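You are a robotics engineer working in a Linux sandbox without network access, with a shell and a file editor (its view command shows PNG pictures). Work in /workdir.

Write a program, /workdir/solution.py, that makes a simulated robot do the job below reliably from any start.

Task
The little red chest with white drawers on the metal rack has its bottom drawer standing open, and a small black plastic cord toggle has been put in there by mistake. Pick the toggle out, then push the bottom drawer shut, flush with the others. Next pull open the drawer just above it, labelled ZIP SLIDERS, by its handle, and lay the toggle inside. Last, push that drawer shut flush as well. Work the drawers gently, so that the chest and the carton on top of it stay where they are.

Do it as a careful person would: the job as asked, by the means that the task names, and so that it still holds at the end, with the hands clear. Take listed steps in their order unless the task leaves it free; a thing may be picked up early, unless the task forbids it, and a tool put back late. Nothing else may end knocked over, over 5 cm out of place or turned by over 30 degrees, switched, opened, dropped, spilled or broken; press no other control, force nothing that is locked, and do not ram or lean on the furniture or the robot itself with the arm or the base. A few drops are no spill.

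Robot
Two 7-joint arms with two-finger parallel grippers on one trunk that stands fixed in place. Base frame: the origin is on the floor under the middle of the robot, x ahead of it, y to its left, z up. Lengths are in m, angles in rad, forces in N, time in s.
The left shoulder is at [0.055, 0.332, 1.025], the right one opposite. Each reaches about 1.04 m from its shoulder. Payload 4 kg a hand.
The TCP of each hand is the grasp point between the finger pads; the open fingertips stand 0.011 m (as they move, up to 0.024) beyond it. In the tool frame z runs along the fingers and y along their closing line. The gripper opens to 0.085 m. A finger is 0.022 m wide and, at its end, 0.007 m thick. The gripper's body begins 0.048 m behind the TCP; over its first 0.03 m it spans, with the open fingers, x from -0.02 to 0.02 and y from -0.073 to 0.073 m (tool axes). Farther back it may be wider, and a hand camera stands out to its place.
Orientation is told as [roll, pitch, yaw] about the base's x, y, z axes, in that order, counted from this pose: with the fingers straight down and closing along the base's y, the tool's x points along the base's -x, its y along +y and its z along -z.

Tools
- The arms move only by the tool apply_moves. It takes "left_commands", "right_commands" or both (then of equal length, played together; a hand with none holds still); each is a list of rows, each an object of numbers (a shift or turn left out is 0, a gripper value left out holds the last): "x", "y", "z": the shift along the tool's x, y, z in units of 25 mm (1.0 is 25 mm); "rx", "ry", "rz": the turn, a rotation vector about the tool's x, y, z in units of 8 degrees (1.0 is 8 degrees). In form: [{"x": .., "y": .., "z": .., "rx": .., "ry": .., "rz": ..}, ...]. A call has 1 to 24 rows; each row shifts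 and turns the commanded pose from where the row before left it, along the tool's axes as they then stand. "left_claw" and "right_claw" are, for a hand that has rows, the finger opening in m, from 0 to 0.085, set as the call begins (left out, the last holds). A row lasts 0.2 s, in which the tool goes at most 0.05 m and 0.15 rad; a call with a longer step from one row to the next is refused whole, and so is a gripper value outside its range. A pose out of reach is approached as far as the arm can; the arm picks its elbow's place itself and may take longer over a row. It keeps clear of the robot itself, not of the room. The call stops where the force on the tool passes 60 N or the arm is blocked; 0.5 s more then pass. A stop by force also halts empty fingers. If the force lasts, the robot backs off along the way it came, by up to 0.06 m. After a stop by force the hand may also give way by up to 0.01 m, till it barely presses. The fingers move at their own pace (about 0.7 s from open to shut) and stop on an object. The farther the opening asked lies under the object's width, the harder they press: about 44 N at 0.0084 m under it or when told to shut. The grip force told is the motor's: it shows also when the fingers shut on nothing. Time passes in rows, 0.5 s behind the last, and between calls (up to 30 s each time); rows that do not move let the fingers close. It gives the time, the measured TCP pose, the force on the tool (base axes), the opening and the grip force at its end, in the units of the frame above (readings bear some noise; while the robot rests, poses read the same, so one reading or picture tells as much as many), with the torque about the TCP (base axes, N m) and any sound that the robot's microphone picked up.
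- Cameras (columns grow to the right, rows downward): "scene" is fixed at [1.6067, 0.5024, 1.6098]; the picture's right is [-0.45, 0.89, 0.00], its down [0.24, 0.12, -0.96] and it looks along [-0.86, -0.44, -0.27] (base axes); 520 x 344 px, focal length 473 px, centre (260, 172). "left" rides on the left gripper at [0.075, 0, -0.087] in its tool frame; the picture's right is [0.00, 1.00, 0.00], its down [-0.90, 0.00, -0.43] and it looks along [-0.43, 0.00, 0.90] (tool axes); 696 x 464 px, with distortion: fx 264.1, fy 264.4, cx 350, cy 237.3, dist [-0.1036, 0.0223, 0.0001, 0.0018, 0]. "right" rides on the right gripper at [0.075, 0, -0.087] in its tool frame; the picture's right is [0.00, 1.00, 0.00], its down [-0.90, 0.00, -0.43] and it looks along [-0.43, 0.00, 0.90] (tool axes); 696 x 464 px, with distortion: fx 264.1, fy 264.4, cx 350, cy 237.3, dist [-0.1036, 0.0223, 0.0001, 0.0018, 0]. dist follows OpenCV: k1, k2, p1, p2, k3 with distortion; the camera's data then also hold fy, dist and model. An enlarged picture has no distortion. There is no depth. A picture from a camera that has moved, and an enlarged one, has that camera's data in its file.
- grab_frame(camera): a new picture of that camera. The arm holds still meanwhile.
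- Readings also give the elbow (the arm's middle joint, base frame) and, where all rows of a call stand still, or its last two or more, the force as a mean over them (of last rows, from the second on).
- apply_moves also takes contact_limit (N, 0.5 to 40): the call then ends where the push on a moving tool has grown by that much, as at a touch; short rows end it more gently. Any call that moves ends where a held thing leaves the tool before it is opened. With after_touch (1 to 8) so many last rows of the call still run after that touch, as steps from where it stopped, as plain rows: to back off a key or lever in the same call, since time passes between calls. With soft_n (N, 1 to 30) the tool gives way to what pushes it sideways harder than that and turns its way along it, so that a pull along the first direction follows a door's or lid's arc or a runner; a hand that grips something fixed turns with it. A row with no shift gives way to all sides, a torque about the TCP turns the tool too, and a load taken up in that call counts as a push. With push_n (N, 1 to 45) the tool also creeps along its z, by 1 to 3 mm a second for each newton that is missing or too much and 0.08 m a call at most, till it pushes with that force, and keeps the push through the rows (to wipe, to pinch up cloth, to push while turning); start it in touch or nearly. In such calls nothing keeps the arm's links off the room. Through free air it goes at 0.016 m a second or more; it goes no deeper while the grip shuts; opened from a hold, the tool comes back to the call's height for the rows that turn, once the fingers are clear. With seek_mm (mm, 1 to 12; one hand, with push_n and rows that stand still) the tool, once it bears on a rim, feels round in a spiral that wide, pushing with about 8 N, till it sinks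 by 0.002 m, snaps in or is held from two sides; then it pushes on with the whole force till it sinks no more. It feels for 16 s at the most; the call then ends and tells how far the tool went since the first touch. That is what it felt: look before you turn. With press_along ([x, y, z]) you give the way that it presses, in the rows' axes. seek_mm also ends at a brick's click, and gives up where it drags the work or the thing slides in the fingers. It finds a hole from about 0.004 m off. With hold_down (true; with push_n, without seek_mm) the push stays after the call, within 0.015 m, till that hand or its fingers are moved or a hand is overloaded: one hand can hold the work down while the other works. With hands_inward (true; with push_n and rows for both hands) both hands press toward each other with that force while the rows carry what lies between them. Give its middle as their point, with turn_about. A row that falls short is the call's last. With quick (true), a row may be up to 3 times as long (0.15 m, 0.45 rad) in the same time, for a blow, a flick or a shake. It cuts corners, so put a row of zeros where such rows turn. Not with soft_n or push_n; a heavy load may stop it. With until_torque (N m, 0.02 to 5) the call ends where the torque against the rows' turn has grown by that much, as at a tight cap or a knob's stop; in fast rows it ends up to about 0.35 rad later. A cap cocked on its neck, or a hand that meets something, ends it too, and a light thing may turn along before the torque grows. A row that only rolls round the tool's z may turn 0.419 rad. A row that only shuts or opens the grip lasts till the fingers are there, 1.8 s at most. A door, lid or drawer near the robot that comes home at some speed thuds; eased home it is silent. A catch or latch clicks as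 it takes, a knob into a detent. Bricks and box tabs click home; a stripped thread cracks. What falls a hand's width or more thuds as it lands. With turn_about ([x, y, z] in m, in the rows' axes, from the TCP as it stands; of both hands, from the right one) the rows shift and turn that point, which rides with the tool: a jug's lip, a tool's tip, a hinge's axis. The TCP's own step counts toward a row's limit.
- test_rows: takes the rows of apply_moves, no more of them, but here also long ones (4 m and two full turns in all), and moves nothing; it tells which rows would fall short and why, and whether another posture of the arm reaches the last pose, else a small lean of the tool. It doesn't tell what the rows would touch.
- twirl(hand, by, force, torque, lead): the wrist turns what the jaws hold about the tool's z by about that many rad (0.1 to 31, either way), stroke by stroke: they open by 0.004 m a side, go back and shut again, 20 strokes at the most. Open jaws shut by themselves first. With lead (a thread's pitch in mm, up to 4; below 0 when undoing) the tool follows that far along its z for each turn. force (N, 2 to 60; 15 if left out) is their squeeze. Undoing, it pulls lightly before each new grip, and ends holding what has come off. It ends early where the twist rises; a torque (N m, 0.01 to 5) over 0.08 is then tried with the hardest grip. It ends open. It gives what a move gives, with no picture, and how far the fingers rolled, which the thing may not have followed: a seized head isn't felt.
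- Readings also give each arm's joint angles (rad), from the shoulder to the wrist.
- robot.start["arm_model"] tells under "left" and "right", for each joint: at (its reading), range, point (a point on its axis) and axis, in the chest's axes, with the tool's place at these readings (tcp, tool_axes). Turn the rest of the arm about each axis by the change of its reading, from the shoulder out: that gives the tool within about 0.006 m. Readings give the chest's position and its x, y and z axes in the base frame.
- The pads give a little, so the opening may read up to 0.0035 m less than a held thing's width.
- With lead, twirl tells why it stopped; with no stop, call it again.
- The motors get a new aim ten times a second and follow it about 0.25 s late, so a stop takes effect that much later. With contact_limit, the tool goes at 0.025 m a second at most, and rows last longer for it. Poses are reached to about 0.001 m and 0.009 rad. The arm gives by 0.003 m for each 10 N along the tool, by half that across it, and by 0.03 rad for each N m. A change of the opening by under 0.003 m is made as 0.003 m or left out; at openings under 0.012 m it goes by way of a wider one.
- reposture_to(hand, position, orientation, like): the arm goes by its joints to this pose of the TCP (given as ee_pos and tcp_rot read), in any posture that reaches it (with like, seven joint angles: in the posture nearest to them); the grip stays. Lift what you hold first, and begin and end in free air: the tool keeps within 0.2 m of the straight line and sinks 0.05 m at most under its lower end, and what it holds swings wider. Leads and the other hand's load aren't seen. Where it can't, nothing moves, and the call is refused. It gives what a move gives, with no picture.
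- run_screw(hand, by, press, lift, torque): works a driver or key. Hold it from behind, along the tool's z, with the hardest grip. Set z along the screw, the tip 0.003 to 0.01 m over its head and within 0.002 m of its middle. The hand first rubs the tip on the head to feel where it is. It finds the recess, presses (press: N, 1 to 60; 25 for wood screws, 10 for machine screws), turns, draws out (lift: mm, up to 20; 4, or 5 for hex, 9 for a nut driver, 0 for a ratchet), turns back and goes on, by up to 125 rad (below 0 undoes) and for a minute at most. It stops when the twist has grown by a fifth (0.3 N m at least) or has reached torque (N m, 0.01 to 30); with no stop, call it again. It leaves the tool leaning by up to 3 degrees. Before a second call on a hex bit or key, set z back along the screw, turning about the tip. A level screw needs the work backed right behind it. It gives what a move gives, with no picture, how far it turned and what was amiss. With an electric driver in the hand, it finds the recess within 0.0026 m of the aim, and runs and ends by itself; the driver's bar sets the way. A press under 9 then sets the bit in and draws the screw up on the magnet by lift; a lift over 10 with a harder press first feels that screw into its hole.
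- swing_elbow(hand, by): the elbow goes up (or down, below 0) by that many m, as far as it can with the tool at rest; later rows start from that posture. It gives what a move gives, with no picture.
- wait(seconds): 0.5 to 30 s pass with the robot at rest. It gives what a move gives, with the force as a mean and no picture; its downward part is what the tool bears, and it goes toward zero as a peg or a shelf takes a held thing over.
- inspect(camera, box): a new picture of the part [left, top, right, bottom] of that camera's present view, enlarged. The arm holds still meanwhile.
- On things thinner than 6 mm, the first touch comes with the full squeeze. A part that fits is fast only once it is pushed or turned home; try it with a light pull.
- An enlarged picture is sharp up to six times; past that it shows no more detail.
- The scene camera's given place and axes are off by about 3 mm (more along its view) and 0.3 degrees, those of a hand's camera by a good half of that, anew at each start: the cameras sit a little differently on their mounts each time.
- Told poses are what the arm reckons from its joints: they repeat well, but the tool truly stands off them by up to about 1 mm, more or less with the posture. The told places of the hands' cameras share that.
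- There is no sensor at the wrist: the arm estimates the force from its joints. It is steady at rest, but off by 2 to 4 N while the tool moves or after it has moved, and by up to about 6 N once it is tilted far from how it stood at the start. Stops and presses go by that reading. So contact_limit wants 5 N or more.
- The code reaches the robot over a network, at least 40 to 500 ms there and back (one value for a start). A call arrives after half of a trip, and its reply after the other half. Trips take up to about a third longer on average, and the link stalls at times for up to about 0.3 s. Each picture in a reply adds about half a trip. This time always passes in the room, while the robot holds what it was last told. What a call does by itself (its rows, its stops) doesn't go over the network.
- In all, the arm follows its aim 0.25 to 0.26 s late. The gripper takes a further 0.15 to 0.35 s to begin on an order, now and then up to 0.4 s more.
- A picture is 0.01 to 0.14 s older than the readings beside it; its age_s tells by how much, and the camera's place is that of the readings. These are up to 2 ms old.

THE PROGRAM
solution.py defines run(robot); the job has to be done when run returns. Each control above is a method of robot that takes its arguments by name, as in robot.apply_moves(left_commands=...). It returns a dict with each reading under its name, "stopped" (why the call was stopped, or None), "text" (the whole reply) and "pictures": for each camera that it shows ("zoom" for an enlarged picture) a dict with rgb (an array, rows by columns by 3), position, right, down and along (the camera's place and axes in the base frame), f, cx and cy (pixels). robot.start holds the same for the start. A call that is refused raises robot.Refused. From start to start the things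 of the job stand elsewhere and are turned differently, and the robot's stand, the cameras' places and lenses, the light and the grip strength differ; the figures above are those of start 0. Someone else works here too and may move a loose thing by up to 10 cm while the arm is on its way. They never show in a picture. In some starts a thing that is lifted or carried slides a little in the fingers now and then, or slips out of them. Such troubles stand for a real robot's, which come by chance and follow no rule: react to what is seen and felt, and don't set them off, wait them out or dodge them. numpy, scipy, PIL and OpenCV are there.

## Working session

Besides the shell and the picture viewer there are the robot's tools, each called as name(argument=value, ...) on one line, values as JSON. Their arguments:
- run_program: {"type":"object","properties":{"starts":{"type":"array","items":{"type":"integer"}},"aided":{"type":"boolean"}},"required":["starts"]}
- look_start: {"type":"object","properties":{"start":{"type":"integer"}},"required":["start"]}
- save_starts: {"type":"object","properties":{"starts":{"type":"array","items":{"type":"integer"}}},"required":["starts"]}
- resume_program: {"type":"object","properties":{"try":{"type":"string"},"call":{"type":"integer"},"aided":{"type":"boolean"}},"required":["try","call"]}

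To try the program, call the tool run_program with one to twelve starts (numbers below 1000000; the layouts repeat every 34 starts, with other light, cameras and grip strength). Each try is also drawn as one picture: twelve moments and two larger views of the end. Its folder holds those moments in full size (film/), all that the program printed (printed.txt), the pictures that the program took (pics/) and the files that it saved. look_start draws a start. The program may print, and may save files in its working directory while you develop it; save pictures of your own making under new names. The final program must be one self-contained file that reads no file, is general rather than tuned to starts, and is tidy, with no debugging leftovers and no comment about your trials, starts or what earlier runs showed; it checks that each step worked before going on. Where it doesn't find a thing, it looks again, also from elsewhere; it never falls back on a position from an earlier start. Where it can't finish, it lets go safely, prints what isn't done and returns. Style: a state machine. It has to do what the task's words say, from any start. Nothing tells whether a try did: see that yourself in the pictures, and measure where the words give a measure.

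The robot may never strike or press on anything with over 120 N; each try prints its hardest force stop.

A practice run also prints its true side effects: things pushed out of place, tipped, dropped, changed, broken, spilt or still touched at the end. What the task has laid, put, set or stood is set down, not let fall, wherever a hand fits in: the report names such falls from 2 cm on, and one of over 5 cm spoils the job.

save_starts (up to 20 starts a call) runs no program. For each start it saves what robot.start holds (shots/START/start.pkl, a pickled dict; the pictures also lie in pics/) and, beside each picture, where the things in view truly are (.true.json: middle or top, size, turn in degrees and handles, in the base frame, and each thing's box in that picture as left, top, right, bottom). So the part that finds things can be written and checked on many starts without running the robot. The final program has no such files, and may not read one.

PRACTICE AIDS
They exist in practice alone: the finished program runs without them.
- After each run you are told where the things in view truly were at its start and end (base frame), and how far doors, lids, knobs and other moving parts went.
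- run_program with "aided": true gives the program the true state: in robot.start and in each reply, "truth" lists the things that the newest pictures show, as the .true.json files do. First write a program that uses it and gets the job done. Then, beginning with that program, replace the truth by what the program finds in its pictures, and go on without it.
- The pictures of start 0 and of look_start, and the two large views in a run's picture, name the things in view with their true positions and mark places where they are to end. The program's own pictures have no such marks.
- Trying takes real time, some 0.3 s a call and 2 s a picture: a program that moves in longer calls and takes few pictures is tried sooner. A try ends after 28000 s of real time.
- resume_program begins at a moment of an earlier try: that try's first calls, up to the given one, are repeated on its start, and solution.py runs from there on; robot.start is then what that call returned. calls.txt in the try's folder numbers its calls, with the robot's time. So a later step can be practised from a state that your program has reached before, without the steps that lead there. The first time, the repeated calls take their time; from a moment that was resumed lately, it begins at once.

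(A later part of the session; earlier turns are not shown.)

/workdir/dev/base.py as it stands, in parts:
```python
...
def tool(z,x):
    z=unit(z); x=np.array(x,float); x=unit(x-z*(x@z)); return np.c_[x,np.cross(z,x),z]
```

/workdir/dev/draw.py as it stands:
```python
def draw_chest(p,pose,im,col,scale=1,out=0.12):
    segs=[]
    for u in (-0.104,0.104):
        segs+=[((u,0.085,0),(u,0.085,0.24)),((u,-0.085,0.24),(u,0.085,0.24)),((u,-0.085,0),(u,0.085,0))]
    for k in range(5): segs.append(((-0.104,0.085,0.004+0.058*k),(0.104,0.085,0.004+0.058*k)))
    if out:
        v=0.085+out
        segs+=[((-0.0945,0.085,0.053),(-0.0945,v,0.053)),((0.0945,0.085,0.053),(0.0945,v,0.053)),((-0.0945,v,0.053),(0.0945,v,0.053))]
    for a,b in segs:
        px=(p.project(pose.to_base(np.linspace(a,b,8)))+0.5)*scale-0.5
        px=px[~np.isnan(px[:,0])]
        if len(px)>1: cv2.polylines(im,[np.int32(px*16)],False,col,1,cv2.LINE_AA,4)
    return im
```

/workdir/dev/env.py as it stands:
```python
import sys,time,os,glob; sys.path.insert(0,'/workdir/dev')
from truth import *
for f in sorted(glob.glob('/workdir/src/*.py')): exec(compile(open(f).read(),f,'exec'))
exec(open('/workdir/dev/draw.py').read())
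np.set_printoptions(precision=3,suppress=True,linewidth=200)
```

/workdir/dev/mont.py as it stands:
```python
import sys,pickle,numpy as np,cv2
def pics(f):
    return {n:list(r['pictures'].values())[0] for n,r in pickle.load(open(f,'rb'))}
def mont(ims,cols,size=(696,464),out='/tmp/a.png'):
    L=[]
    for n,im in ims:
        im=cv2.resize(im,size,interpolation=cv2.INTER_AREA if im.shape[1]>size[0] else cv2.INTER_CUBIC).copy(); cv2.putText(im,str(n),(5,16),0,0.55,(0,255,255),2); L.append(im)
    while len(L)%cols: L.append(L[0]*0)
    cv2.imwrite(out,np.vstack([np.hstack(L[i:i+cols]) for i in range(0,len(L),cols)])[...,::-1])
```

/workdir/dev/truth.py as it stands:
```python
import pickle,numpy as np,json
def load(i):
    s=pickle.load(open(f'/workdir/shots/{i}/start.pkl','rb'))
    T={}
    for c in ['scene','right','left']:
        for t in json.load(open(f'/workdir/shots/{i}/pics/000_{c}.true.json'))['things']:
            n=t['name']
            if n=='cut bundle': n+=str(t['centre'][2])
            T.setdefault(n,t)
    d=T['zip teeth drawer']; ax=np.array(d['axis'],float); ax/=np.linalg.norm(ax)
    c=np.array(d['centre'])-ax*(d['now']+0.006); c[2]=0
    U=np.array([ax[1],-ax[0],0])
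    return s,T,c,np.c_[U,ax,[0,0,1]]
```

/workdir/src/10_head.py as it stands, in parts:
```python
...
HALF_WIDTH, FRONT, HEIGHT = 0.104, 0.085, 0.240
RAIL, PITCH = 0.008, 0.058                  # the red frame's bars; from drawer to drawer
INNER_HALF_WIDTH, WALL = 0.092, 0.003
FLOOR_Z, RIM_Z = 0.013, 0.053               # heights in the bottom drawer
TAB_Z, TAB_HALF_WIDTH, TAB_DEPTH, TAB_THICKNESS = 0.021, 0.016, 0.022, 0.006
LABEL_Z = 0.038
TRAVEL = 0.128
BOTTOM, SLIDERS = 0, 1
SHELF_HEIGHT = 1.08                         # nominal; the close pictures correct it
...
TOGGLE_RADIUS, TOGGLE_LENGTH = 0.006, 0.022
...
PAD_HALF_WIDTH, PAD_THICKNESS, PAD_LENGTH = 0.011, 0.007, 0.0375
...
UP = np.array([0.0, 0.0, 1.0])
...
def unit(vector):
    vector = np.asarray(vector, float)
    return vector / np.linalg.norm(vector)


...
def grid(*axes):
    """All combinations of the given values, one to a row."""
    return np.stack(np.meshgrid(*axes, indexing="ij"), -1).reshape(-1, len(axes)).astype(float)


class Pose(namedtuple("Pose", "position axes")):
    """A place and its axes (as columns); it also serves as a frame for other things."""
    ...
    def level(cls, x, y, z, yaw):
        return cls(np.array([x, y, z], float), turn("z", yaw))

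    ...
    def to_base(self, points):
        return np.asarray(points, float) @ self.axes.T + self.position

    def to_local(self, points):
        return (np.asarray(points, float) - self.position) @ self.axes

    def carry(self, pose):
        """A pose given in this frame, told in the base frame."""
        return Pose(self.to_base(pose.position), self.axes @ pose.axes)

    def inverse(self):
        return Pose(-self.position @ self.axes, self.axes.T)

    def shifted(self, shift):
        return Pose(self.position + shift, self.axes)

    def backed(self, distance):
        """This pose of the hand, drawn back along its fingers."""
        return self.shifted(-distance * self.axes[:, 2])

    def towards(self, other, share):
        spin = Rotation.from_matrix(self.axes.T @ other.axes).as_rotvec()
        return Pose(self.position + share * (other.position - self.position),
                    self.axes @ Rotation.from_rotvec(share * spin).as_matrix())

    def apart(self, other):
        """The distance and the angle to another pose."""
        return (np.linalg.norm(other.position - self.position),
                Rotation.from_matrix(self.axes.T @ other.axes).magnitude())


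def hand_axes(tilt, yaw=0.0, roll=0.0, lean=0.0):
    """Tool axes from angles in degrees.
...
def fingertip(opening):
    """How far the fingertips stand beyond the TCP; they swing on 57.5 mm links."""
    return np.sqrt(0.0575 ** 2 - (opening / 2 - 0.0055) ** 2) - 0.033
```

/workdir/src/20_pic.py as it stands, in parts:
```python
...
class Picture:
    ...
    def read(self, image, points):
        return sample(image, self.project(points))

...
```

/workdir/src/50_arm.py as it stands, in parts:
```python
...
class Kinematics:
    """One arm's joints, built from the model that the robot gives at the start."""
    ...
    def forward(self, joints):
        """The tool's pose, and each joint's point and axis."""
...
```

View /tmp/a.png

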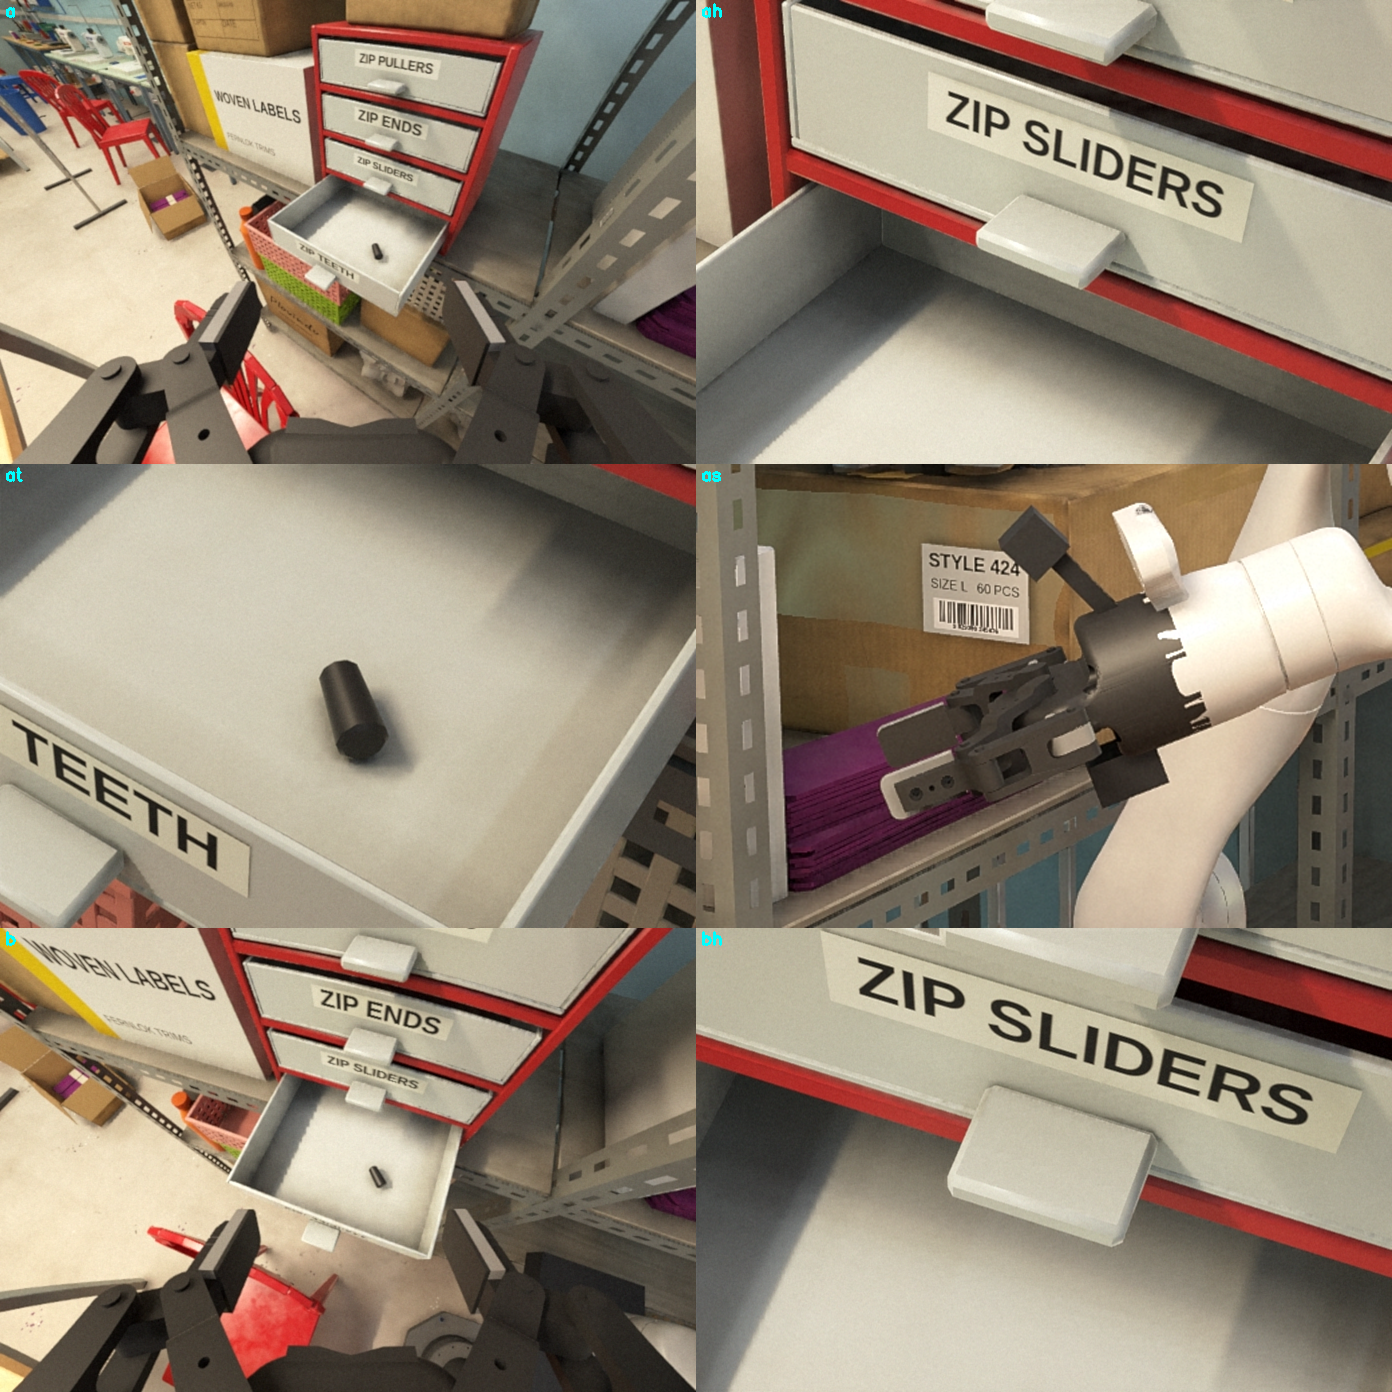

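```bash
cd /workdir && cat > /tmp/t2.py <<'E'
exec(open('/workdir/dev/env.py').read())
for i in range(34):
    s,T,c,A=load(i); K=Kinematics(s,'right'); chest=Pose(c+[0,0,1.08],A)
    if i==0: print(K.low,K.high,K.wrist,K.points, list(T))
    f=lambda n: chest.to_local(T[n]['centre'])[:2] if n in T else None
    print(i,'sh',chest.to_local(K.shoulder)[:2],'block',f('pattern block'),'bag',f('bag of cords'),'bundle',f('cut bundle1.095'),'tog',f('cord toggle'), round(T['cord toggle']['yaw']+90-np.degrees(chest.yaw))%180 if 'cord toggle' in T else None)
E
python /tmp/t2.py
```

```text
[-3.054 -2.199 -3.054  0.035 -3.054 -2.042 -3.054] [3.054 2.199 3.054 2.531 3.054 2.042 3.054] [-0.    -0.    -0.309] [[ 0.06  -0.33   0.896]
 [ 0.065 -0.331  1.025]
 [ 0.063 -0.383  1.228]
 [ 0.051 -0.429  1.433]
 [ 0.224 -0.366  1.531]
 [ 0.314 -0.336  1.58 ]
 [ 0.314 -0.336  1.412]] ['cord toggle', 'zip teeth drawer', 'zip sliders drawer', 'pattern block', 'cut bundle1.125', 'cut bundle1.095', 'zip pullers drawer', 'zip ends drawer', 'sealed carton', 'little chest', 'bag of cords']
0 sh [-0.548  0.199] block [-0.303 -0.065] bag [-0.102 -0.028] bundle [-0.483  0.025] tog [-0.031  0.143] 136
1 sh [-0.543  0.198] block [-0.288 -0.065] bag [-0.088 -0.028] bundle [-0.468  0.025] tog [0.019 0.087] 45
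2 sh [-0.544  0.244] block [-0.24  -0.018] bag None bundle [-0.42   0.072] tog [0.035 0.101] 62
3 sh [-0.495  0.248] block [-0.24  -0.015] bag [-0.039  0.022] bundle [-0.42   0.075] tog [-0.051  0.174] 100
4 sh [-0.406  0.198] block [-0.201 -0.065] bag [ 0.    -0.028] bundle [-0.381  0.025] tog [-0.028  0.164] 85
5 sh [-0.184  0.285] block None bag None bundle None tog [0.076 0.185] 144
6 sh [-0.545  0.26 ] block [-0.24  -0.004] bag None bundle [-0.42   0.086] tog [-0.043  0.172] 87
7 sh [-0.445  0.275] block [-0.24   0.012] bag [-0.04   0.049] bundle [-0.42   0.102] tog [0.068 0.155] 133
8 sh [-0.654  0.198] block [-0.299 -0.065] bag None bundle [-0.479  0.025] tog [-0.059  0.097] 175
9 sh [-0.538  0.199] block [-0.283 -0.065] bag [-0.083 -0.028] bundle [-0.463  0.025] tog [-0.028  0.138] 168
10 sh [-0.545  0.314] block [-0.24  0.  ] bag None bundle [-0.42  0.09] tog [-0.038  0.173] 159
11 sh [-0.534  0.281] block [-0.24  -0.033] bag None bundle [-0.42   0.057] tog [0.07 0.16] 56
12 sh [-0.493  0.197] block [-0.188 -0.065] bag None bundle [-0.368  0.025] tog None None
13 sh [-0.445  0.231] block [-0.24  -0.032] bag [-0.04   0.005] bundle [-0.42   0.058] tog [-0.048  0.181] 70
14 sh [-0.434  0.193] block [-0.185 -0.066] bag None bundle [-0.366  0.022] tog [-0.016  0.13 ] 107
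15 sh [-0.545  0.286] block [-0.24  -0.028] bag None bundle [-0.42   0.062] tog [0.076 0.138] 152
16 sh [-0.495  0.272] block [-0.24  0.01] bag [-0.04   0.047] bundle [-0.42  0.1 ] tog [-0.029  0.187] 1
17 sh [-0.276  0.326] block [-0.24  -0.023] bag [-0.04   0.014] bundle None tog [-0.05   0.152] 68
18 sh [-0.495  0.272] block [-0.24   0.008] bag [-0.04   0.045] bundle [-0.42   0.098] tog [-0.068  0.147] 124
19 sh [-0.242  0.283] block None bag None bundle None tog None None
20 sh [-0.495  0.261] block [-0.24  -0.003] bag None bundle [-0.42   0.087] tog [0.036 0.136] 38
21 sh [-0.445  0.261] block [-0.24  -0.002] bag None bundle [-0.42   0.088] tog [-0.007  0.092] 24
22 sh [-0.491  0.193] block [-0.183 -0.067] bag None bundle [-0.364  0.021] tog [0.07  0.166] 10
23 sh [-0.545  0.269] block [-0.24   0.007] bag None bundle [-0.42   0.097] tog [-0.068  0.125] 173
24 sh [-0.554  0.197] block [-0.2   -0.065] bag None bundle [-0.38   0.025] tog [0.033 0.139] 37
25 sh [-0.533  0.199] block [-0.278 -0.065] bag [-0.078 -0.028] bundle [-0.458  0.025] tog [-0.067  0.187] 28
26 sh [-0.495  0.252] block [-0.24  -0.011] bag [-0.039  0.026] bundle [-0.42   0.079] tog [-0.051  0.19 ] 127
27 sh [-0.557  0.198] block [-0.302 -0.065] bag [-0.102 -0.028] bundle [-0.482  0.025] tog None None
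28 sh [-0.535  0.32 ] block [-0.24   0.008] bag None bundle [-0.42   0.098] tog None None
29 sh [-0.475  0.199] block [-0.27  -0.065] bag None bundle [-0.45   0.025] tog [0.082 0.157] 87
30 sh [-0.495  0.276] block [-0.24   0.013] bag [-0.04  0.05] bundle [-0.42   0.103] tog None None
31 sh [-0.545  0.26 ] block [-0.24  -0.003] bag None bundle [-0.42   0.087] tog [-0.072  0.091] 106
32 sh [-0.538  0.198] block [-0.283 -0.065] bag [-0.083 -0.028] bundle [-0.463  0.025] tog [-0.038  0.096] 38
33 sh [-0.445  0.24 ] block [-0.24  -0.023] bag [-0.04   0.014] bundle [-0.42   0.067] tog [-0.035  0.148] 44
```

```bash
cd /workdir && cat > /tmp/t3.py <<'E'
exec(open('/workdir/dev/env.py').read())
for i in (0,5):
  s,T,c,A=load(i)
  for side in ('right','left'):
    K=Kinematics(s,side)
    p,pts,ax=K.forward(np.zeros(7)); print(side,p.position,p.axes.tolist() and p.axes.round(3).tolist()); print(np.c_[pts,ax])
E
python /tmp/t3.py | head -34; python -c "
exec(open('/workdir/dev/mont.py').read())
P=pics('/workdir/runs/004_start0/ex.pkl')
mont([(k,P[k]['rgb']) for k in ['bs','tops','cs','boxs']],2,size=(780,516))
"
```

```text
right [ 0.06  -0.328  2.069] [[-1.0, 0.001, -0.0], [-0.001, -1.0, -0.0], [-0.0, -0.0, 1.0]]
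[[ 0.06  -0.33   0.896  0.     0.     1.   ]
 [ 0.06  -0.335  1.025 -0.     1.     0.   ]
 [ 0.06  -0.342  1.235 -0.     0.    -1.   ]
 [ 0.06  -0.335  1.445 -0.     1.    -0.   ]
 [ 0.06  -0.329  1.654 -0.     0.    -1.   ]
 [ 0.06  -0.329  1.76  -0.001  1.     0.   ]
 [ 0.06  -0.328  1.927  0.     0.    -1.   ]]
left [0.06  0.329 2.069] [[-1.0, 0.0, -0.0], [-0.0, -1.0, -0.0], [-0.0, -0.0, 1.0]]
[[ 0.06   0.33   0.896  0.     0.    -1.   ]
 [ 0.06   0.336  1.025 -0.     1.     0.   ]
 [ 0.06   0.342  1.235 -0.    -0.     1.   ]
 [ 0.06   0.336  1.445 -0.     1.     0.   ]
 [ 0.06   0.329  1.654 -0.    -0.     1.   ]
 [ 0.06   0.329  1.76  -0.     1.     0.   ]
 [ 0.06   0.329  1.927 -0.    -0.     1.   ]]
right [ 0.06  -0.329  2.069] [[-1.0, -0.0, -0.0], [0.0, -1.0, 0.0], [-0.0, 0.0, 1.0]]
[[ 0.06  -0.33   0.896  0.     0.     1.   ]
 [ 0.06  -0.335  1.025  0.     1.     0.   ]
 [ 0.06  -0.342  1.235 -0.    -0.    -1.   ]
 [ 0.06  -0.335  1.446  0.     1.    -0.   ]
 [ 0.06  -0.329  1.654  0.    -0.    -1.   ]
 [ 0.06  -0.329  1.76   0.     1.    -0.   ]
 [ 0.06  -0.329  1.927  0.    -0.    -1.   ]]
left [0.06  0.329 2.069] [[-1.0, -0.0, 0.0], [0.0, -1.0, 0.0], [0.0, 0.0, 1.0]]
[[ 0.06   0.33   0.896  0.     0.    -1.   ]
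 [ 0.06   0.335  1.025  0.     1.     0.   ]
 [ 0.06   0.342  1.235 -0.     0.     1.   ]
 [ 0.06   0.335  1.445  0.     1.     0.   ]
 [ 0.06   0.329  1.654  0.    -0.     1.   ]
 [ 0.06   0.329  1.76   0.     1.     0.   ]
 [ 0.06   0.329  1.927  0.     0.     1.   ]]
```

View /tmp/a.png

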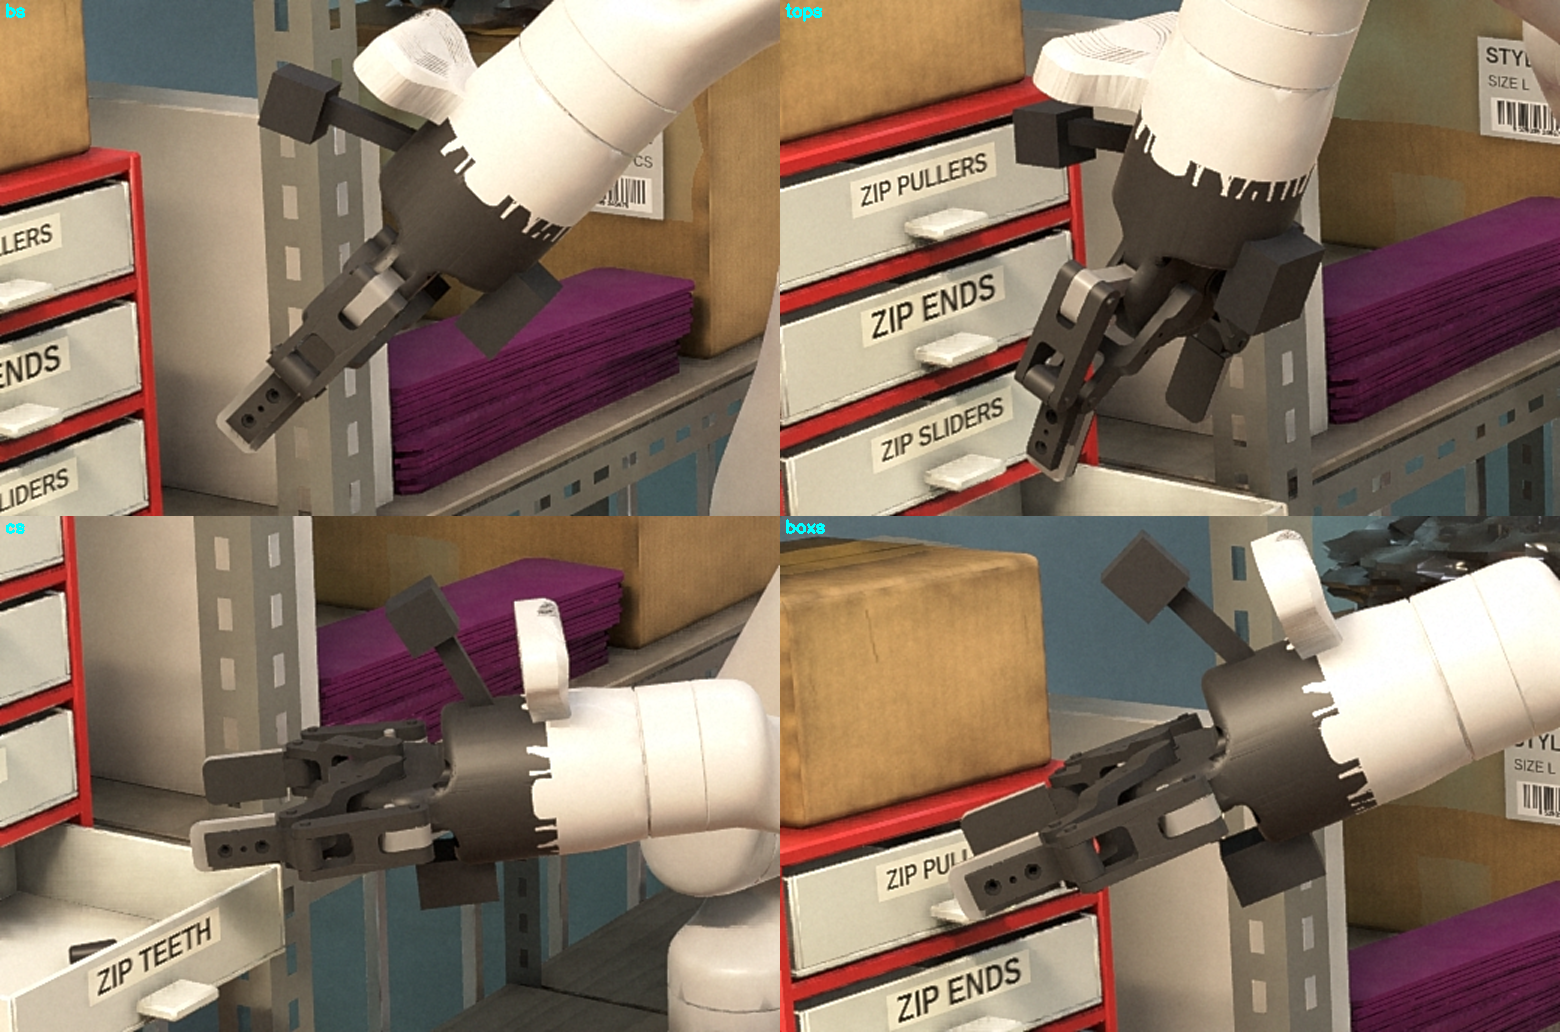

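```bash
cd /workdir && cat > src/50_arm.py <<'E'


# ---------------------------------------------------------------- the room and the arm's shape

def outline(corners, spacing):
    """Points along the line through the given corners."""
    corners = np.asarray(corners, float)
    return np.vstack([np.linspace(a, b, int(np.linalg.norm(b - a) / spacing) + 2)
                      for a, b in zip(corners, corners[1:])])


def slab(corners, half_widths, spacing):
    """Points on a part of the hand: a (y, z) outline with its half width along x."""
    rim = outline(np.column_stack([np.broadcast_to(half_widths, len(corners)), corners]), spacing)
    return np.vstack([rim, rim * [-1, 1, 1], rim[::2] * [0, 1, 1]])


@functools.lru_cache(maxsize=None)
def gripper_points(opening):
    """Points on the outside of the hand, in the tool frame."""
    gap, tip = opening / 2, fingertip(opening)
    back = gap + PAD_THICKNESS
    finger = np.vstack([
        slab([(gap, tip - PAD_LENGTH), (gap, tip), (back, tip), (back, tip - PAD_LENGTH)],
             PAD_HALF_WIDTH, 0.005),
        slab([(gap + 0.012, tip - 0.007), (gap + 0.030, tip - 0.047),
              (0.062 + 0.08 * opening, -0.064 - 0.25 * opening), (0.03, -0.09)],
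             [0.0075, 0.0135, 0.0135, 0.0135], 0.005),
        slab([(gap + 0.003, tip - 0.04), (gap + 0.013, tip - 0.044), (0.02, -0.078)], 0.0195, 0.012)])
    angles = np.radians(np.arange(0, 360, 20))
    body = [np.column_stack([0.04 * np.cos(angles), 0.04 * np.sin(angles), np.full(len(angles), z)])
            for z in np.arange(-0.095, -0.22, -0.025)]
    boxes = [((0.068, 0.099), (-0.014, 0.014), (-0.114, -0.08)),     # hand camera
             ((0.035, 0.079), (-0.049, 0.049), (-0.164, -0.136)),    # wrist module
             ((-0.056, -0.03), (-0.02, 0.02), (-0.121, -0.081))]     # connector
    body += [grid(*[np.linspace(low, high, 3) for low, high in box]) for box in boxes]
    return np.unique(np.vstack([finger, finger * [1, -1, 1], *body]).round(4), axis=0)


class Room:
    """Obstacles, as groups of boxes that each stand square in some frame."""

    def __init__(self, *groups):
        self.groups = [(frame, np.array(boxes, float)) for frame, boxes in groups]

    def __add__(self, other):
        return Room(*self.groups, *other.groups)

    def distance(self, points):
        """From each point to the nearest obstacle; 0 inside of one."""
        nearest = np.full(np.shape(points)[:-1], np.inf)
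        for frame, boxes in self.groups:
            local = frame.to_local(points)
            squares = 0.0
            for k in range(3):
                along = local[..., k, None]
                squares += np.maximum(np.maximum(boxes[:, k, 0] - along, along - boxes[:, k, 1]), 0) ** 2
            nearest = np.minimum(nearest, squares.min(axis=-1))
        return np.sqrt(nearest)

    def hand_clearance(self, pose, opening):
        return self.distance(pose.to_base(gripper_points(round(opening, 3)))).min()


BASE = Pose(np.zeros(3), np.eye(3))
ANY = (-3.0, 3.0)
ROBOT_BODY = Room((BASE, [((-0.08, -0.01), (-0.035, 0.035), (0.0, 1.7)),     # mast
                          ((-0.1, 0.06), (-0.09, 0.07), (1.48, 1.7)),        # its head
                          ((-0.2, 0.2), (0.24, 0.8), (0.0, 1.7)),            # left arm, stowed
                          ((-0.2, 0.4), (0.45, 0.8), (1.08, 1.7))]))
LOW_THINGS = Room((BASE, [(ANY, ANY, (-1.0, 0.88))]))                        # table, chairs
UNSEEN_SIDE = Room((BASE, [(ANY, (-3.0, -0.42), ANY), ((0.15, 3.0), (-3.0, -0.28), (0.0, 1.14))]))


def chest_room(chest, shoulder, level=None, out=0.0):
    """The chest with one drawer standing `out`, and all the space that its rack may take.

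    The open drawer's floor is left out, since the fingers have to come down to it.
    """
    rack = np.clip(chest.to_local(shoulder)[1] - 0.10, 0.10, 0.18)
    outer, face = INNER_HALF_WIDTH + WALL, FRONT + out
    boxes = [((-3.0, -0.15), (-3.0, rack), ANY),                  # posts and the next bay
             ((-3.0, -HALF_WIDTH), (-3.0, 0.10), ANY),
             ((-3.0, -outer), (-3.0, FRONT), ANY),
             ((outer, 3.0), (-3.0, FRONT), ANY),
             (ANY, (-3.0, rack), (-3.0, 0.0)),                    # the shelf and all below it
             (ANY, (-3.0, rack), (0.415, 3.0))]                   # the shelf above
    if level is None:
        boxes.append((ANY, (-3.0, FRONT), ANY))
    else:
        walls = (level * PITCH + RAIL, level * PITCH + RIM_Z)
        boxes += [(ANY, (-3.0, FRONT), ((level + 1) * PITCH, 3.0)),
                  (ANY, (-3.0, FRONT), (-3.0, level * PITCH)),
                  (ANY, (-3.0, face - DRAWER_DEPTH), ANY),
                  ((-outer - 0.004, -INNER_HALF_WIDTH), (-3.0, face), walls),
                  ((INNER_HALF_WIDTH, outer + 0.004), (-3.0, face), walls),
                  ((-outer, outer), (face - WALL, face + 0.002), walls)]
    for k in range(4):
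        root, middle = (face if k == level else FRONT), k * PITCH + TAB_Z
        boxes.append(((-TAB_HALF_WIDTH, TAB_HALF_WIDTH), (root, root + TAB_DEPTH),
                      (middle - TAB_THICKNESS / 2, middle + TAB_THICKNESS / 2)))
    return Room((chest, boxes))


class Kinematics:
    """One arm's joints, built from the model that the robot gives at the start."""

    LINK_RADIUS = 0.05
    SWINGS = np.radians(np.arange(-60, 121, 7.5))   # of the elbow, round the line to the wrist

    def __init__(self, start, side):
        model = start["arm_model"][side]
        trunk = Pose(np.array(start["chest position"]), np.array(start["chest axes"]).T)
        self.rest = np.array(model["at"])
        self.low, self.high = np.array(model["range"]).T
        self.points = trunk.to_base(model["point"])
        self.axes = unit(model["axis"] @ trunk.axes.T)
        tool_axes = Rotation.from_matrix(trunk.axes @ np.array(model["tool_axes"]).T).as_matrix()
        self.tool = Pose(trunk.to_base(model["tcp"]), tool_axes)
        self.shoulder = np.append(self.points[0, :2], self.points[1, 2])
        self.upper_arm, self.forearm = np.linalg.norm(np.diff(self.points[1::2], axis=0), axis=1)
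        self.hand_length = np.linalg.norm(self.tool.position - self.points[5])
        self.upright_tool, _, upright_axes = self.forward(np.zeros(7))
        self.senses = np.sign(upright_axes.sum(axis=1))

    def forward(self, joints):
        """The tool's pose, and each joint's point and axis."""
        spins = Rotation.from_rotvec(self.axes * (joints - self.rest)[:, None]).as_matrix()
        rotation, shift = np.eye(3), np.zeros(3)
        points, axes = np.empty((7, 3)), np.empty((7, 3))
        for i in range(7):
            points[i], axes[i] = rotation @ self.points[i] + shift, rotation @ self.axes[i]
            rotation = rotation @ spins[i]
            shift = points[i] - rotation @ self.points[i]
        return Pose(shift, rotation).carry(self.tool), points, axes

    def solve(self, pose, joints):
        """The joint angles near the given ones that reach the pose, or None."""
        for _ in range(30):
            now, points, axes = self.forward(joints)
            error = np.append(pose.position - now.position,
                              0.3 * cv2.Rodrigues(pose.axes @ now.axes.T)[0])
            if error @ error < 1e-7:
                return joints
            jacobian = np.hstack([np.cross(axes, now.position - points), 0.3 * axes])
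            step = jacobian @ np.linalg.solve(jacobian.T @ jacobian + 1e-4 * np.eye(6), error)
            joints = np.clip(joints + step * min(1.0, 0.5 / abs(step).max()),
                             self.low + 0.05, self.high - 0.05)
        return None

    def spine_clearance(self, elbow, wrist, pointing, room):
        upper = np.linspace((self.shoulder + elbow) / 2, elbow, 4)
        spine = [upper, np.linspace(elbow, wrist, 8), np.linspace(wrist, wrist + 0.08 * pointing, 3)]
        return room.distance(np.concatenate(spine)).min(axis=0) - self.LINK_RADIUS

    def link_clearance(self, joints, room):
        pose, points, _ = self.forward(joints)
        return self.spine_clearance(points[3], points[5], pose.axes[:, 2], room)

    def clearance(self, joints, opening, room):
        return min(self.link_clearance(joints, room), room.hand_clearance(self.forward(joints)[0], opening))

    def slack(self, joints):
        return np.minimum(joints - self.low, self.high - joints).min(axis=-1)

    def elbow_choices(self, poses, room):
        """For each pose and swing: the elbow, the wrist and the ease, from 0 (none) to 1."""
        pointing = np.array([pose.axes[:, 2] for pose in poses])[:, None]
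        wrist = np.array([pose.position for pose in poses])[:, None] - self.hand_length * pointing
        span = np.linalg.norm(wrist - self.shoulder, axis=2, keepdims=True)
        line = (wrist - self.shoulder) / span
        side = unit(np.cross(UP, line))
        along = (self.upper_arm ** 2 - self.forearm ** 2 + span ** 2) / (2 * span)
        radius = np.sqrt(np.maximum(self.upper_arm ** 2 - along ** 2, 1e-6))
        elbow = self.shoulder + along * line + radius * (
            np.cos(self.SWINGS)[:, None] * np.cross(line, side) + np.sin(self.SWINGS)[:, None] * side)
        wrist = np.broadcast_to(wrist, elbow.shape)
        bend = np.arccos(np.clip((unit(wrist - elbow) * pointing).sum(axis=2), -1, 1))
        stretch = self.upper_arm + self.forearm - span[..., 0]
        margins = [(self.spine_clearance(elbow, wrist, pointing, room + ROBOT_BODY) - 0.012) / 0.05,
                   (self.high[5] - 0.08 - bend) / 0.3, 0.3 + bend / 0.7,
                   (stretch - 0.01) / 0.04, (span[..., 0] - 0.27) / 0.06]
        return elbow, wrist, np.clip(functools.reduce(np.minimum, margins), 0, 1)

    def rough_postures(self, elbow, wrist, pose):
        """The four sets of joint angles that put the elbow and the hand about there."""
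        upper, fore = unit(elbow - self.shoulder), unit(wrist - elbow)
        hinge = unit(np.cross(upper, fore))
        upper_axes, fore_axes = (np.column_stack([np.cross(hinge, z), hinge, z]) for z in (upper, fore))
        triples = Rotation.from_matrix(
            [upper_axes, fore_axes.T @ pose.axes @ self.upright_tool.axes.T]).as_euler("ZYZ")
        shoulders, wrists = ([t, t * [1, -1, 1] + [np.pi, 0, np.pi]] for t in triples)
        angles = np.array([[*s, np.arccos(upper @ fore), *w] for s in shoulders for w in wrists])
        return (angles * self.senses + np.pi) % (2 * np.pi) - np.pi

    def follow(self, joints, poses):
        """The postures along straight moves through the poses, or None where they fail."""
        track = [joints]
        for first, second in zip(poses, poses[1:]):
            distance, angle = first.apart(second)
            for share in np.linspace(0, 1, int(max(distance / 0.04, angle / 0.15)) + 2)[1:]:
                track.append(self.solve(first.towards(second, share), track[-1]))
                if track[-1] is None:
                    return None
        return track

    def can_follow(self, joints, poses, room):
        track = self.follow(joints, poses)
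        return track is not None and min(self.link_clearance(q, room + ROBOT_BODY) for q in track) > 0.01

    def posture_for(self, poses, room, now):
        """A good posture at the first pose from which straight moves reach the others, or None."""
        elbow, wrist, ease = self.elbow_choices(poses, room)
        ease = ease.min(axis=0)
        ranked = [(0.15 * np.linalg.norm(joints - now) - ease[k] + 2 * max(0.45 - self.slack(joints), 0),
                   joints)
                  for k in np.flatnonzero(ease)
                  for joints in self.rough_postures(elbow[0, k], wrist[0, k], poses[0])]
        for _, seed in sorted(ranked, key=lambda entry: entry[0])[:12]:
            joints = self.solve(poses[0], seed)
            if joints is not None and self.can_follow(joints, poses, room):
                return joints
        return None

    def route(self, first, last, opening, room):
        """Postures that lead from one to another through free air, or None."""
        room = room + ROBOT_BODY + LOW_THINGS
        ends = [self.clearance(q, opening, room) for q in (first, last)]

        def free(a, b):
            for q in np.linspace(a, b, int(abs(b - a).max() / 0.04) + 3)[1:-1]:
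                needed = min(0.03, *(clear - 0.002 + 0.02 * abs(q - end).max()
                                     for clear, end in zip(ends, (first, last))))
                if self.clearance(q, opening, room) < needed:
                    return False
            return True

        if free(first, last):
            return [last]
        random = np.random.default_rng(0)
        vias = (first + random.uniform(0, 1, (400, 1)) * (last - first)
                + random.normal(size=(400, 7)) * np.linspace(0.1, 0.7, 400)[:, None])
        for via in np.clip(vias, self.low + 0.15, self.high - 0.15):
            if self.clearance(via, opening, room) > 0.04 and free(first, via) and free(via, last):
                return [via, last]
        return None
E
python - <<'E'
import re
s=open('/workdir/src/10_head.py').read()
s=s.replace("return vector / np.linalg.norm(vector)","return vector / np.linalg.norm(vector, axis=-1, keepdims=True)")
s=s.replace("TRAVEL = 0.128\n","DRAWER_DEPTH, TRAVEL = 0.16, 0.128\n")
open('/workdir/src/10_head.py','w').write(s)
E
cat > src/60_plans.py <<'E'


# ---------------------------------------------------------------- choosing poses

CAMERA_MOUNT = np.array([0.075, 0.0, -0.087])
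CAMERA_DIP = 25.5                           # degrees between the fingers and the camera's view


def view_pose(frame, target, distance, dip, yaw):
    """A pose of the hand whose camera looks at a target, `dip` degrees below level.

    The target shows a little above the picture's middle, clear of the fingers.
    """
    sight = hand_axes(90 - dip, yaw)[:, 2]
    axes = hand_axes(90 - dip + CAMERA_DIP - 10, yaw)
    return frame.carry(Pose(np.asarray(target) - distance * sight - axes @ CAMERA_MOUNT, axes))


Grasp = namedtuple("Grasp", "pose opening firm worth note")
TIP_GAP = 0.0015                            # between the fingers and the ground under the toggle


def grasps_at_angle(toggle, yaw, tilt, room):
    """Grasps of a lying toggle (a frame with x along its axis) with one attitude of the hand."""
    axes = hand_axes(tilt, yaw)
    ahead = np.copysign(1, tilt) * unit(axes[:, 0] * [1, 1, 0])
    lengthwise, across = abs(axes[:2, 1])
    width = TOGGLE_LENGTH * lengthwise + 2 * TOGGLE_RADIUS * across
    skew = np.degrees(np.arcsin(min(lengthwise, across)))
    leeway = 0.007 * max(1 - skew / 25, 0) if across > lengthwise else 0.002 * max(1 - skew / 15, 0)

    # Level with the toggle's middle, the pads cover a strip about their lowest corners.
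    depth, slope = TOGGLE_RADIUS - TIP_GAP, np.tan(np.radians(abs(tilt))) + 1e-6
    before, behind = min(depth / slope, 2 * PAD_HALF_WIDTH), depth * slope
    corner = [-np.copysign(PAD_HALF_WIDTH, tilt), 0.0, fingertip(2 * TOGGLE_RADIUS)]
    centred = toggle.carry(Pose(-depth * UP - (before - behind) / 2 * ahead - axes @ corner, axes))
    cover = (before + behind) / 2 + leeway

    for play in (0.016, 0.008):
        opening = round(width + play, 3)
        offsets = grid(np.linspace(-cover + 0.001, cover - 0.001, 9), np.array([-1, 0, 1]) * (play / 2 - 0.002))
        shifts = offsets @ [ahead, axes[:, 1]] @ toggle.axes.T
        hand = centred.to_base(gripper_points(opening))
        hand = hand[room.distance(hand) < cover + 0.01]
        gaps = room.distance(hand + shifts[:, None]).min(axis=1, initial=0.008)
        for (a, b), shift, gap in zip(offsets, shifts, gaps):
            hold, aside = cover - abs(a), play / 2 - abs(b)
            firm = skew < 12 and hold > 0.0055 and aside > 0.003 and gap > 0.002
            worth = (firm + min(gap / 0.008, 1) + 2 * min(gap / 0.003, 1) + min(hold / 0.012, 1)
                     + min(hold / 0.004, 1) + 60 * aside - skew / 45 - 20 * abs(a))
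            if gap > 0.0005:
                yield Grasp(centred.shifted(shift), opening, firm, worth, (skew, hold, aside, gap))


def toggle_grasps(toggle, room, arm_model):
    """Ways to take the toggle that suit the arm, the best first, one for each attitude."""
    angles = grid(np.arange(0, 360, 10), np.arange(-60, 61, 10))
    poses = [toggle.carry(Pose(np.zeros(3), hand_axes(tilt, yaw))).backed(0.02) for yaw, tilt in angles]
    eases = arm_model.elbow_choices(poses, room)[2].max(axis=1)
    grasps = []
    for (yaw, tilt), ease in zip(angles[eases > 0], eases[eases > 0]):
        best = max(grasps_at_angle(toggle, yaw, tilt, room), key=lambda grasp: grasp.worth, default=None)
        if best:
            grasps.append(best._replace(worth=best.worth + 0.7 * np.sqrt(ease)))
    return sorted(grasps, key=lambda grasp: -grasp.worth)
E
cat > /tmp/t.py <<'E'
exec(open('/workdir/dev/env.py').read())
for i in range(34):
    s,T,c,A=load(i); K=Kinematics(s,'right'); chest=Pose(c+[0,0,1.08],A)
    if 'cord toggle' not in T: continue
    t0=time.time()
    tg=T['cord toggle']; tog=Pose.level(*tg['centre'],np.radians(tg['yaw']+90))
    room=chest_room(chest,K.shoulder,0,0.12)
    G=toggle_grasps(tog,room,K); t1=time.time()
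    now=np.array([1.2,0.5,0.9,1.4,0.8,1.4,-1.6])
    for n,g in enumerate(G):
        q=K.posture_for([g.pose.backed(0.06),g.pose],room,now)
        if q is not None: break
    else: print(i,chest.to_local(tog.position)[:2],'NONE',len(G)); continue
    L=chest.inverse().carry(g.pose); z=L.axes[:,2]
    print(i,chest.to_local(tog.position)[:2],n,len(G),'tilt %.0f az %.0f camz %.1f'%(np.degrees(np.arccos(-z[2])),np.degrees(np.arctan2(z[0],-z[1])),L.axes[2,0]),g.opening,int(g.firm),'skew %.0f hold %.4f aside %.3f gap %.4f'%g.note,q.round(1),'%.1f %.1f'%(t1-t0,time.time()-t1))
E
python /tmp/t.py
```

```text
0 [-0.031  0.143] 0 87 tilt 20 az 46 camz -0.3 0.028 1 skew 0 hold 0.0140 aside 0.008 gap 0.0080 [ 0.9  0.6  1.7  1.2  2.6 -1.6 -0.2] 0.5 0.0
1 [0.019 0.087] 0 13 tilt 50 az -5 camz 0.8 0.039 0 skew 40 hold 0.0046 aside 0.008 gap 0.0047 [ 0.6  0.9  1.1  0.7  0.1  1.8 -1.4] 0.5 0.0
2 [0.035 0.101] 1 27 tilt 40 az 2 camz -0.6 0.037 0 skew 30 hold 0.0046 aside 0.008 gap 0.0070 [0.5 0.7 0.8 0.7 0.2 1.7 1.8] 0.4 0.0
3 [-0.051  0.174] 0 35 tilt 10 az 10 camz -0.2 0.02 1 skew 0 hold 0.0140 aside 0.004 gap 0.0031 [ 0.4  0.3  0.6  1.1 -0.   1.7  2. ] 0.8 0.0
4 [-0.028  0.164] 0 70 tilt 10 az -5 camz -0.2 0.028 1 skew 0 hold 0.0184 aside 0.008 gap 0.0080 [0.7 0.2 0.8 1.3 0.  1.7 1.6] 0.8 0.0
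5 [0.076 0.185] 7 30 tilt 10 az 4 camz -0.2 0.041 0 skew 40 hold 0.0088 aside 0.002 gap 0.0014 [1.2 0.2 2.5 1.6 0.  1.6 2.1] 1.2 0.0
6 [-0.043  0.172] 0 38 tilt 10 az -3 camz -0.2 0.028 1 skew 0 hold 0.0140 aside 0.008 gap 0.0074 [ 0.1  0.5  0.4  0.8 -0.   1.8  1.7] 0.7 0.0
7 [0.068 0.155] 8 44 tilt 20 az 43 camz 0.3 0.028 0 skew 0 hold 0.0075 aside 0.002 gap 0.0023 [ 0.4  0.3  0.7  1.2  0.   1.4 -0.6] 0.8 0.0
8 [-0.059  0.097] NONE 0
9 [-0.028  0.138] 0 87 tilt 30 az -12 camz -0.5 0.038 1 skew 0 hold 0.0072 aside 0.008 gap 0.0080 [0.5 0.7 0.8 0.7 0.  1.9 1.6] 0.4 0.0
10 [-0.038  0.173] 10 33 tilt 20 az -1 camz 0.3 0.041 0 skew 20 hold 0.0040 aside 0.008 gap 0.0030 [ 0.2  0.5  0.6  0.9  0.1  1.7 -1.3] 0.7 0.0
11 [0.07 0.16] NONE 9
13 [-0.048  0.181] 2 21 tilt 10 az -20 camz -0.2 0.02 0 skew 0 hold 0.0053 aside 0.004 gap 0.0036 [0.5 0.3 0.7 1.2 0.  1.8 1.4] 0.9 0.0
14 [-0.016  0.13 ] 0 95 tilt 30 az 17 camz -0.5 0.028 1 skew 0 hold 0.0122 aside 0.008 gap 0.0080 [0.7 0.2 0.5 1.4 0.4 1.5 1.6] 0.6 0.0
15 [0.076 0.138] 7 22 tilt 50 az 2 camz -0.8 0.041 0 skew 30 hold 0.0046 aside 0.002 gap 0.0025 [0.5 0.9 1.  0.6 0.1 1.7 1.8] 0.5 0.0
16 [-0.029  0.187] 4 28 tilt 10 az 1 camz -0.2 0.038 0 skew 0 hold 0.0072 aside 0.008 gap 0.0010 [ 0.2  0.4  0.5  1.  -0.   1.8  1.8] 0.9 0.0
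17 [-0.05   0.152] 0 88 tilt 30 az -22 camz -0.5 0.028 1 skew 0 hold 0.0122 aside 0.008 gap 0.0067 [0.8 0.3 2.1 1.7 0.2 1.6 1.7] 0.7 0.0
18 [-0.068  0.147] NONE 16
20 [0.036 0.136] 0 61 tilt 30 az 28 camz 0.5 0.04 1 skew 10 hold 0.0059 aside 0.008 gap 0.0080 [ 0.6  0.4  0.8  1.2  0.2  1.3 -1. ] 0.4 0.0
21 [-0.007  0.092] 0 15 tilt 50 az 24 camz 0.8 0.038 1 skew 0 hold 0.0066 aside 0.008 gap 0.0021 [ 1.2  0.1  1.   1.8  0.9  1.2 -1.7] 0.5 0.0
22 [0.07  0.166] NONE 8
23 [-0.068  0.125] NONE 0
24 [0.033 0.139] 0 49 tilt 30 az 37 camz -0.5 0.038 1 skew 0 hold 0.0072 aside 0.008 gap 0.0080 [ 0.9  0.7  1.6  1.1  2.6 -1.5 -0.5] 0.4 0.0
25 [-0.067  0.187] 0 30 tilt 0 az 180 camz 0.0 0.037 0 skew 30 hold 0.0110 aside 0.002 gap 0.0041 [ 0.5  0.4  0.9  1.  -0.4  1.9 -2.9] 1.0 0.0
26 [-0.051  0.19 ] 22 47 tilt 10 az 67 camz -0.2 0.037 0 skew 30 hold 0.0062 aside 0.002 gap 0.0034 [ 0.9  0.6  1.8  1.3 -0.7  1.8 -2.8] 0.9 0.0
29 [0.082 0.157] 5 58 tilt 20 az 7 camz 0.3 0.032 0 skew 10 hold 0.0112 aside 0.002 gap 0.0026 [ 0.3  0.7  0.5  0.6  0.   1.9 -1.3] 0.8 0.0
31 [-0.072  0.091] NONE 0
32 [-0.038  0.096] 0 12 tilt 40 az 8 camz -0.6 0.041 0 skew 30 hold 0.0046 aside 0.002 gap 0.0036 [0.6 0.4 0.5 1.2 0.5 1.6 1.6] 0.5 0.0
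33 [-0.035  0.148] 2 111 tilt 20 az -36 camz -0.3 0.032 1 skew 10 hold 0.0112 aside 0.008 gap 0.0080 [0.4 0.5 0.7 1.  0.1 1.9 1.2] 0.6 0.0
```

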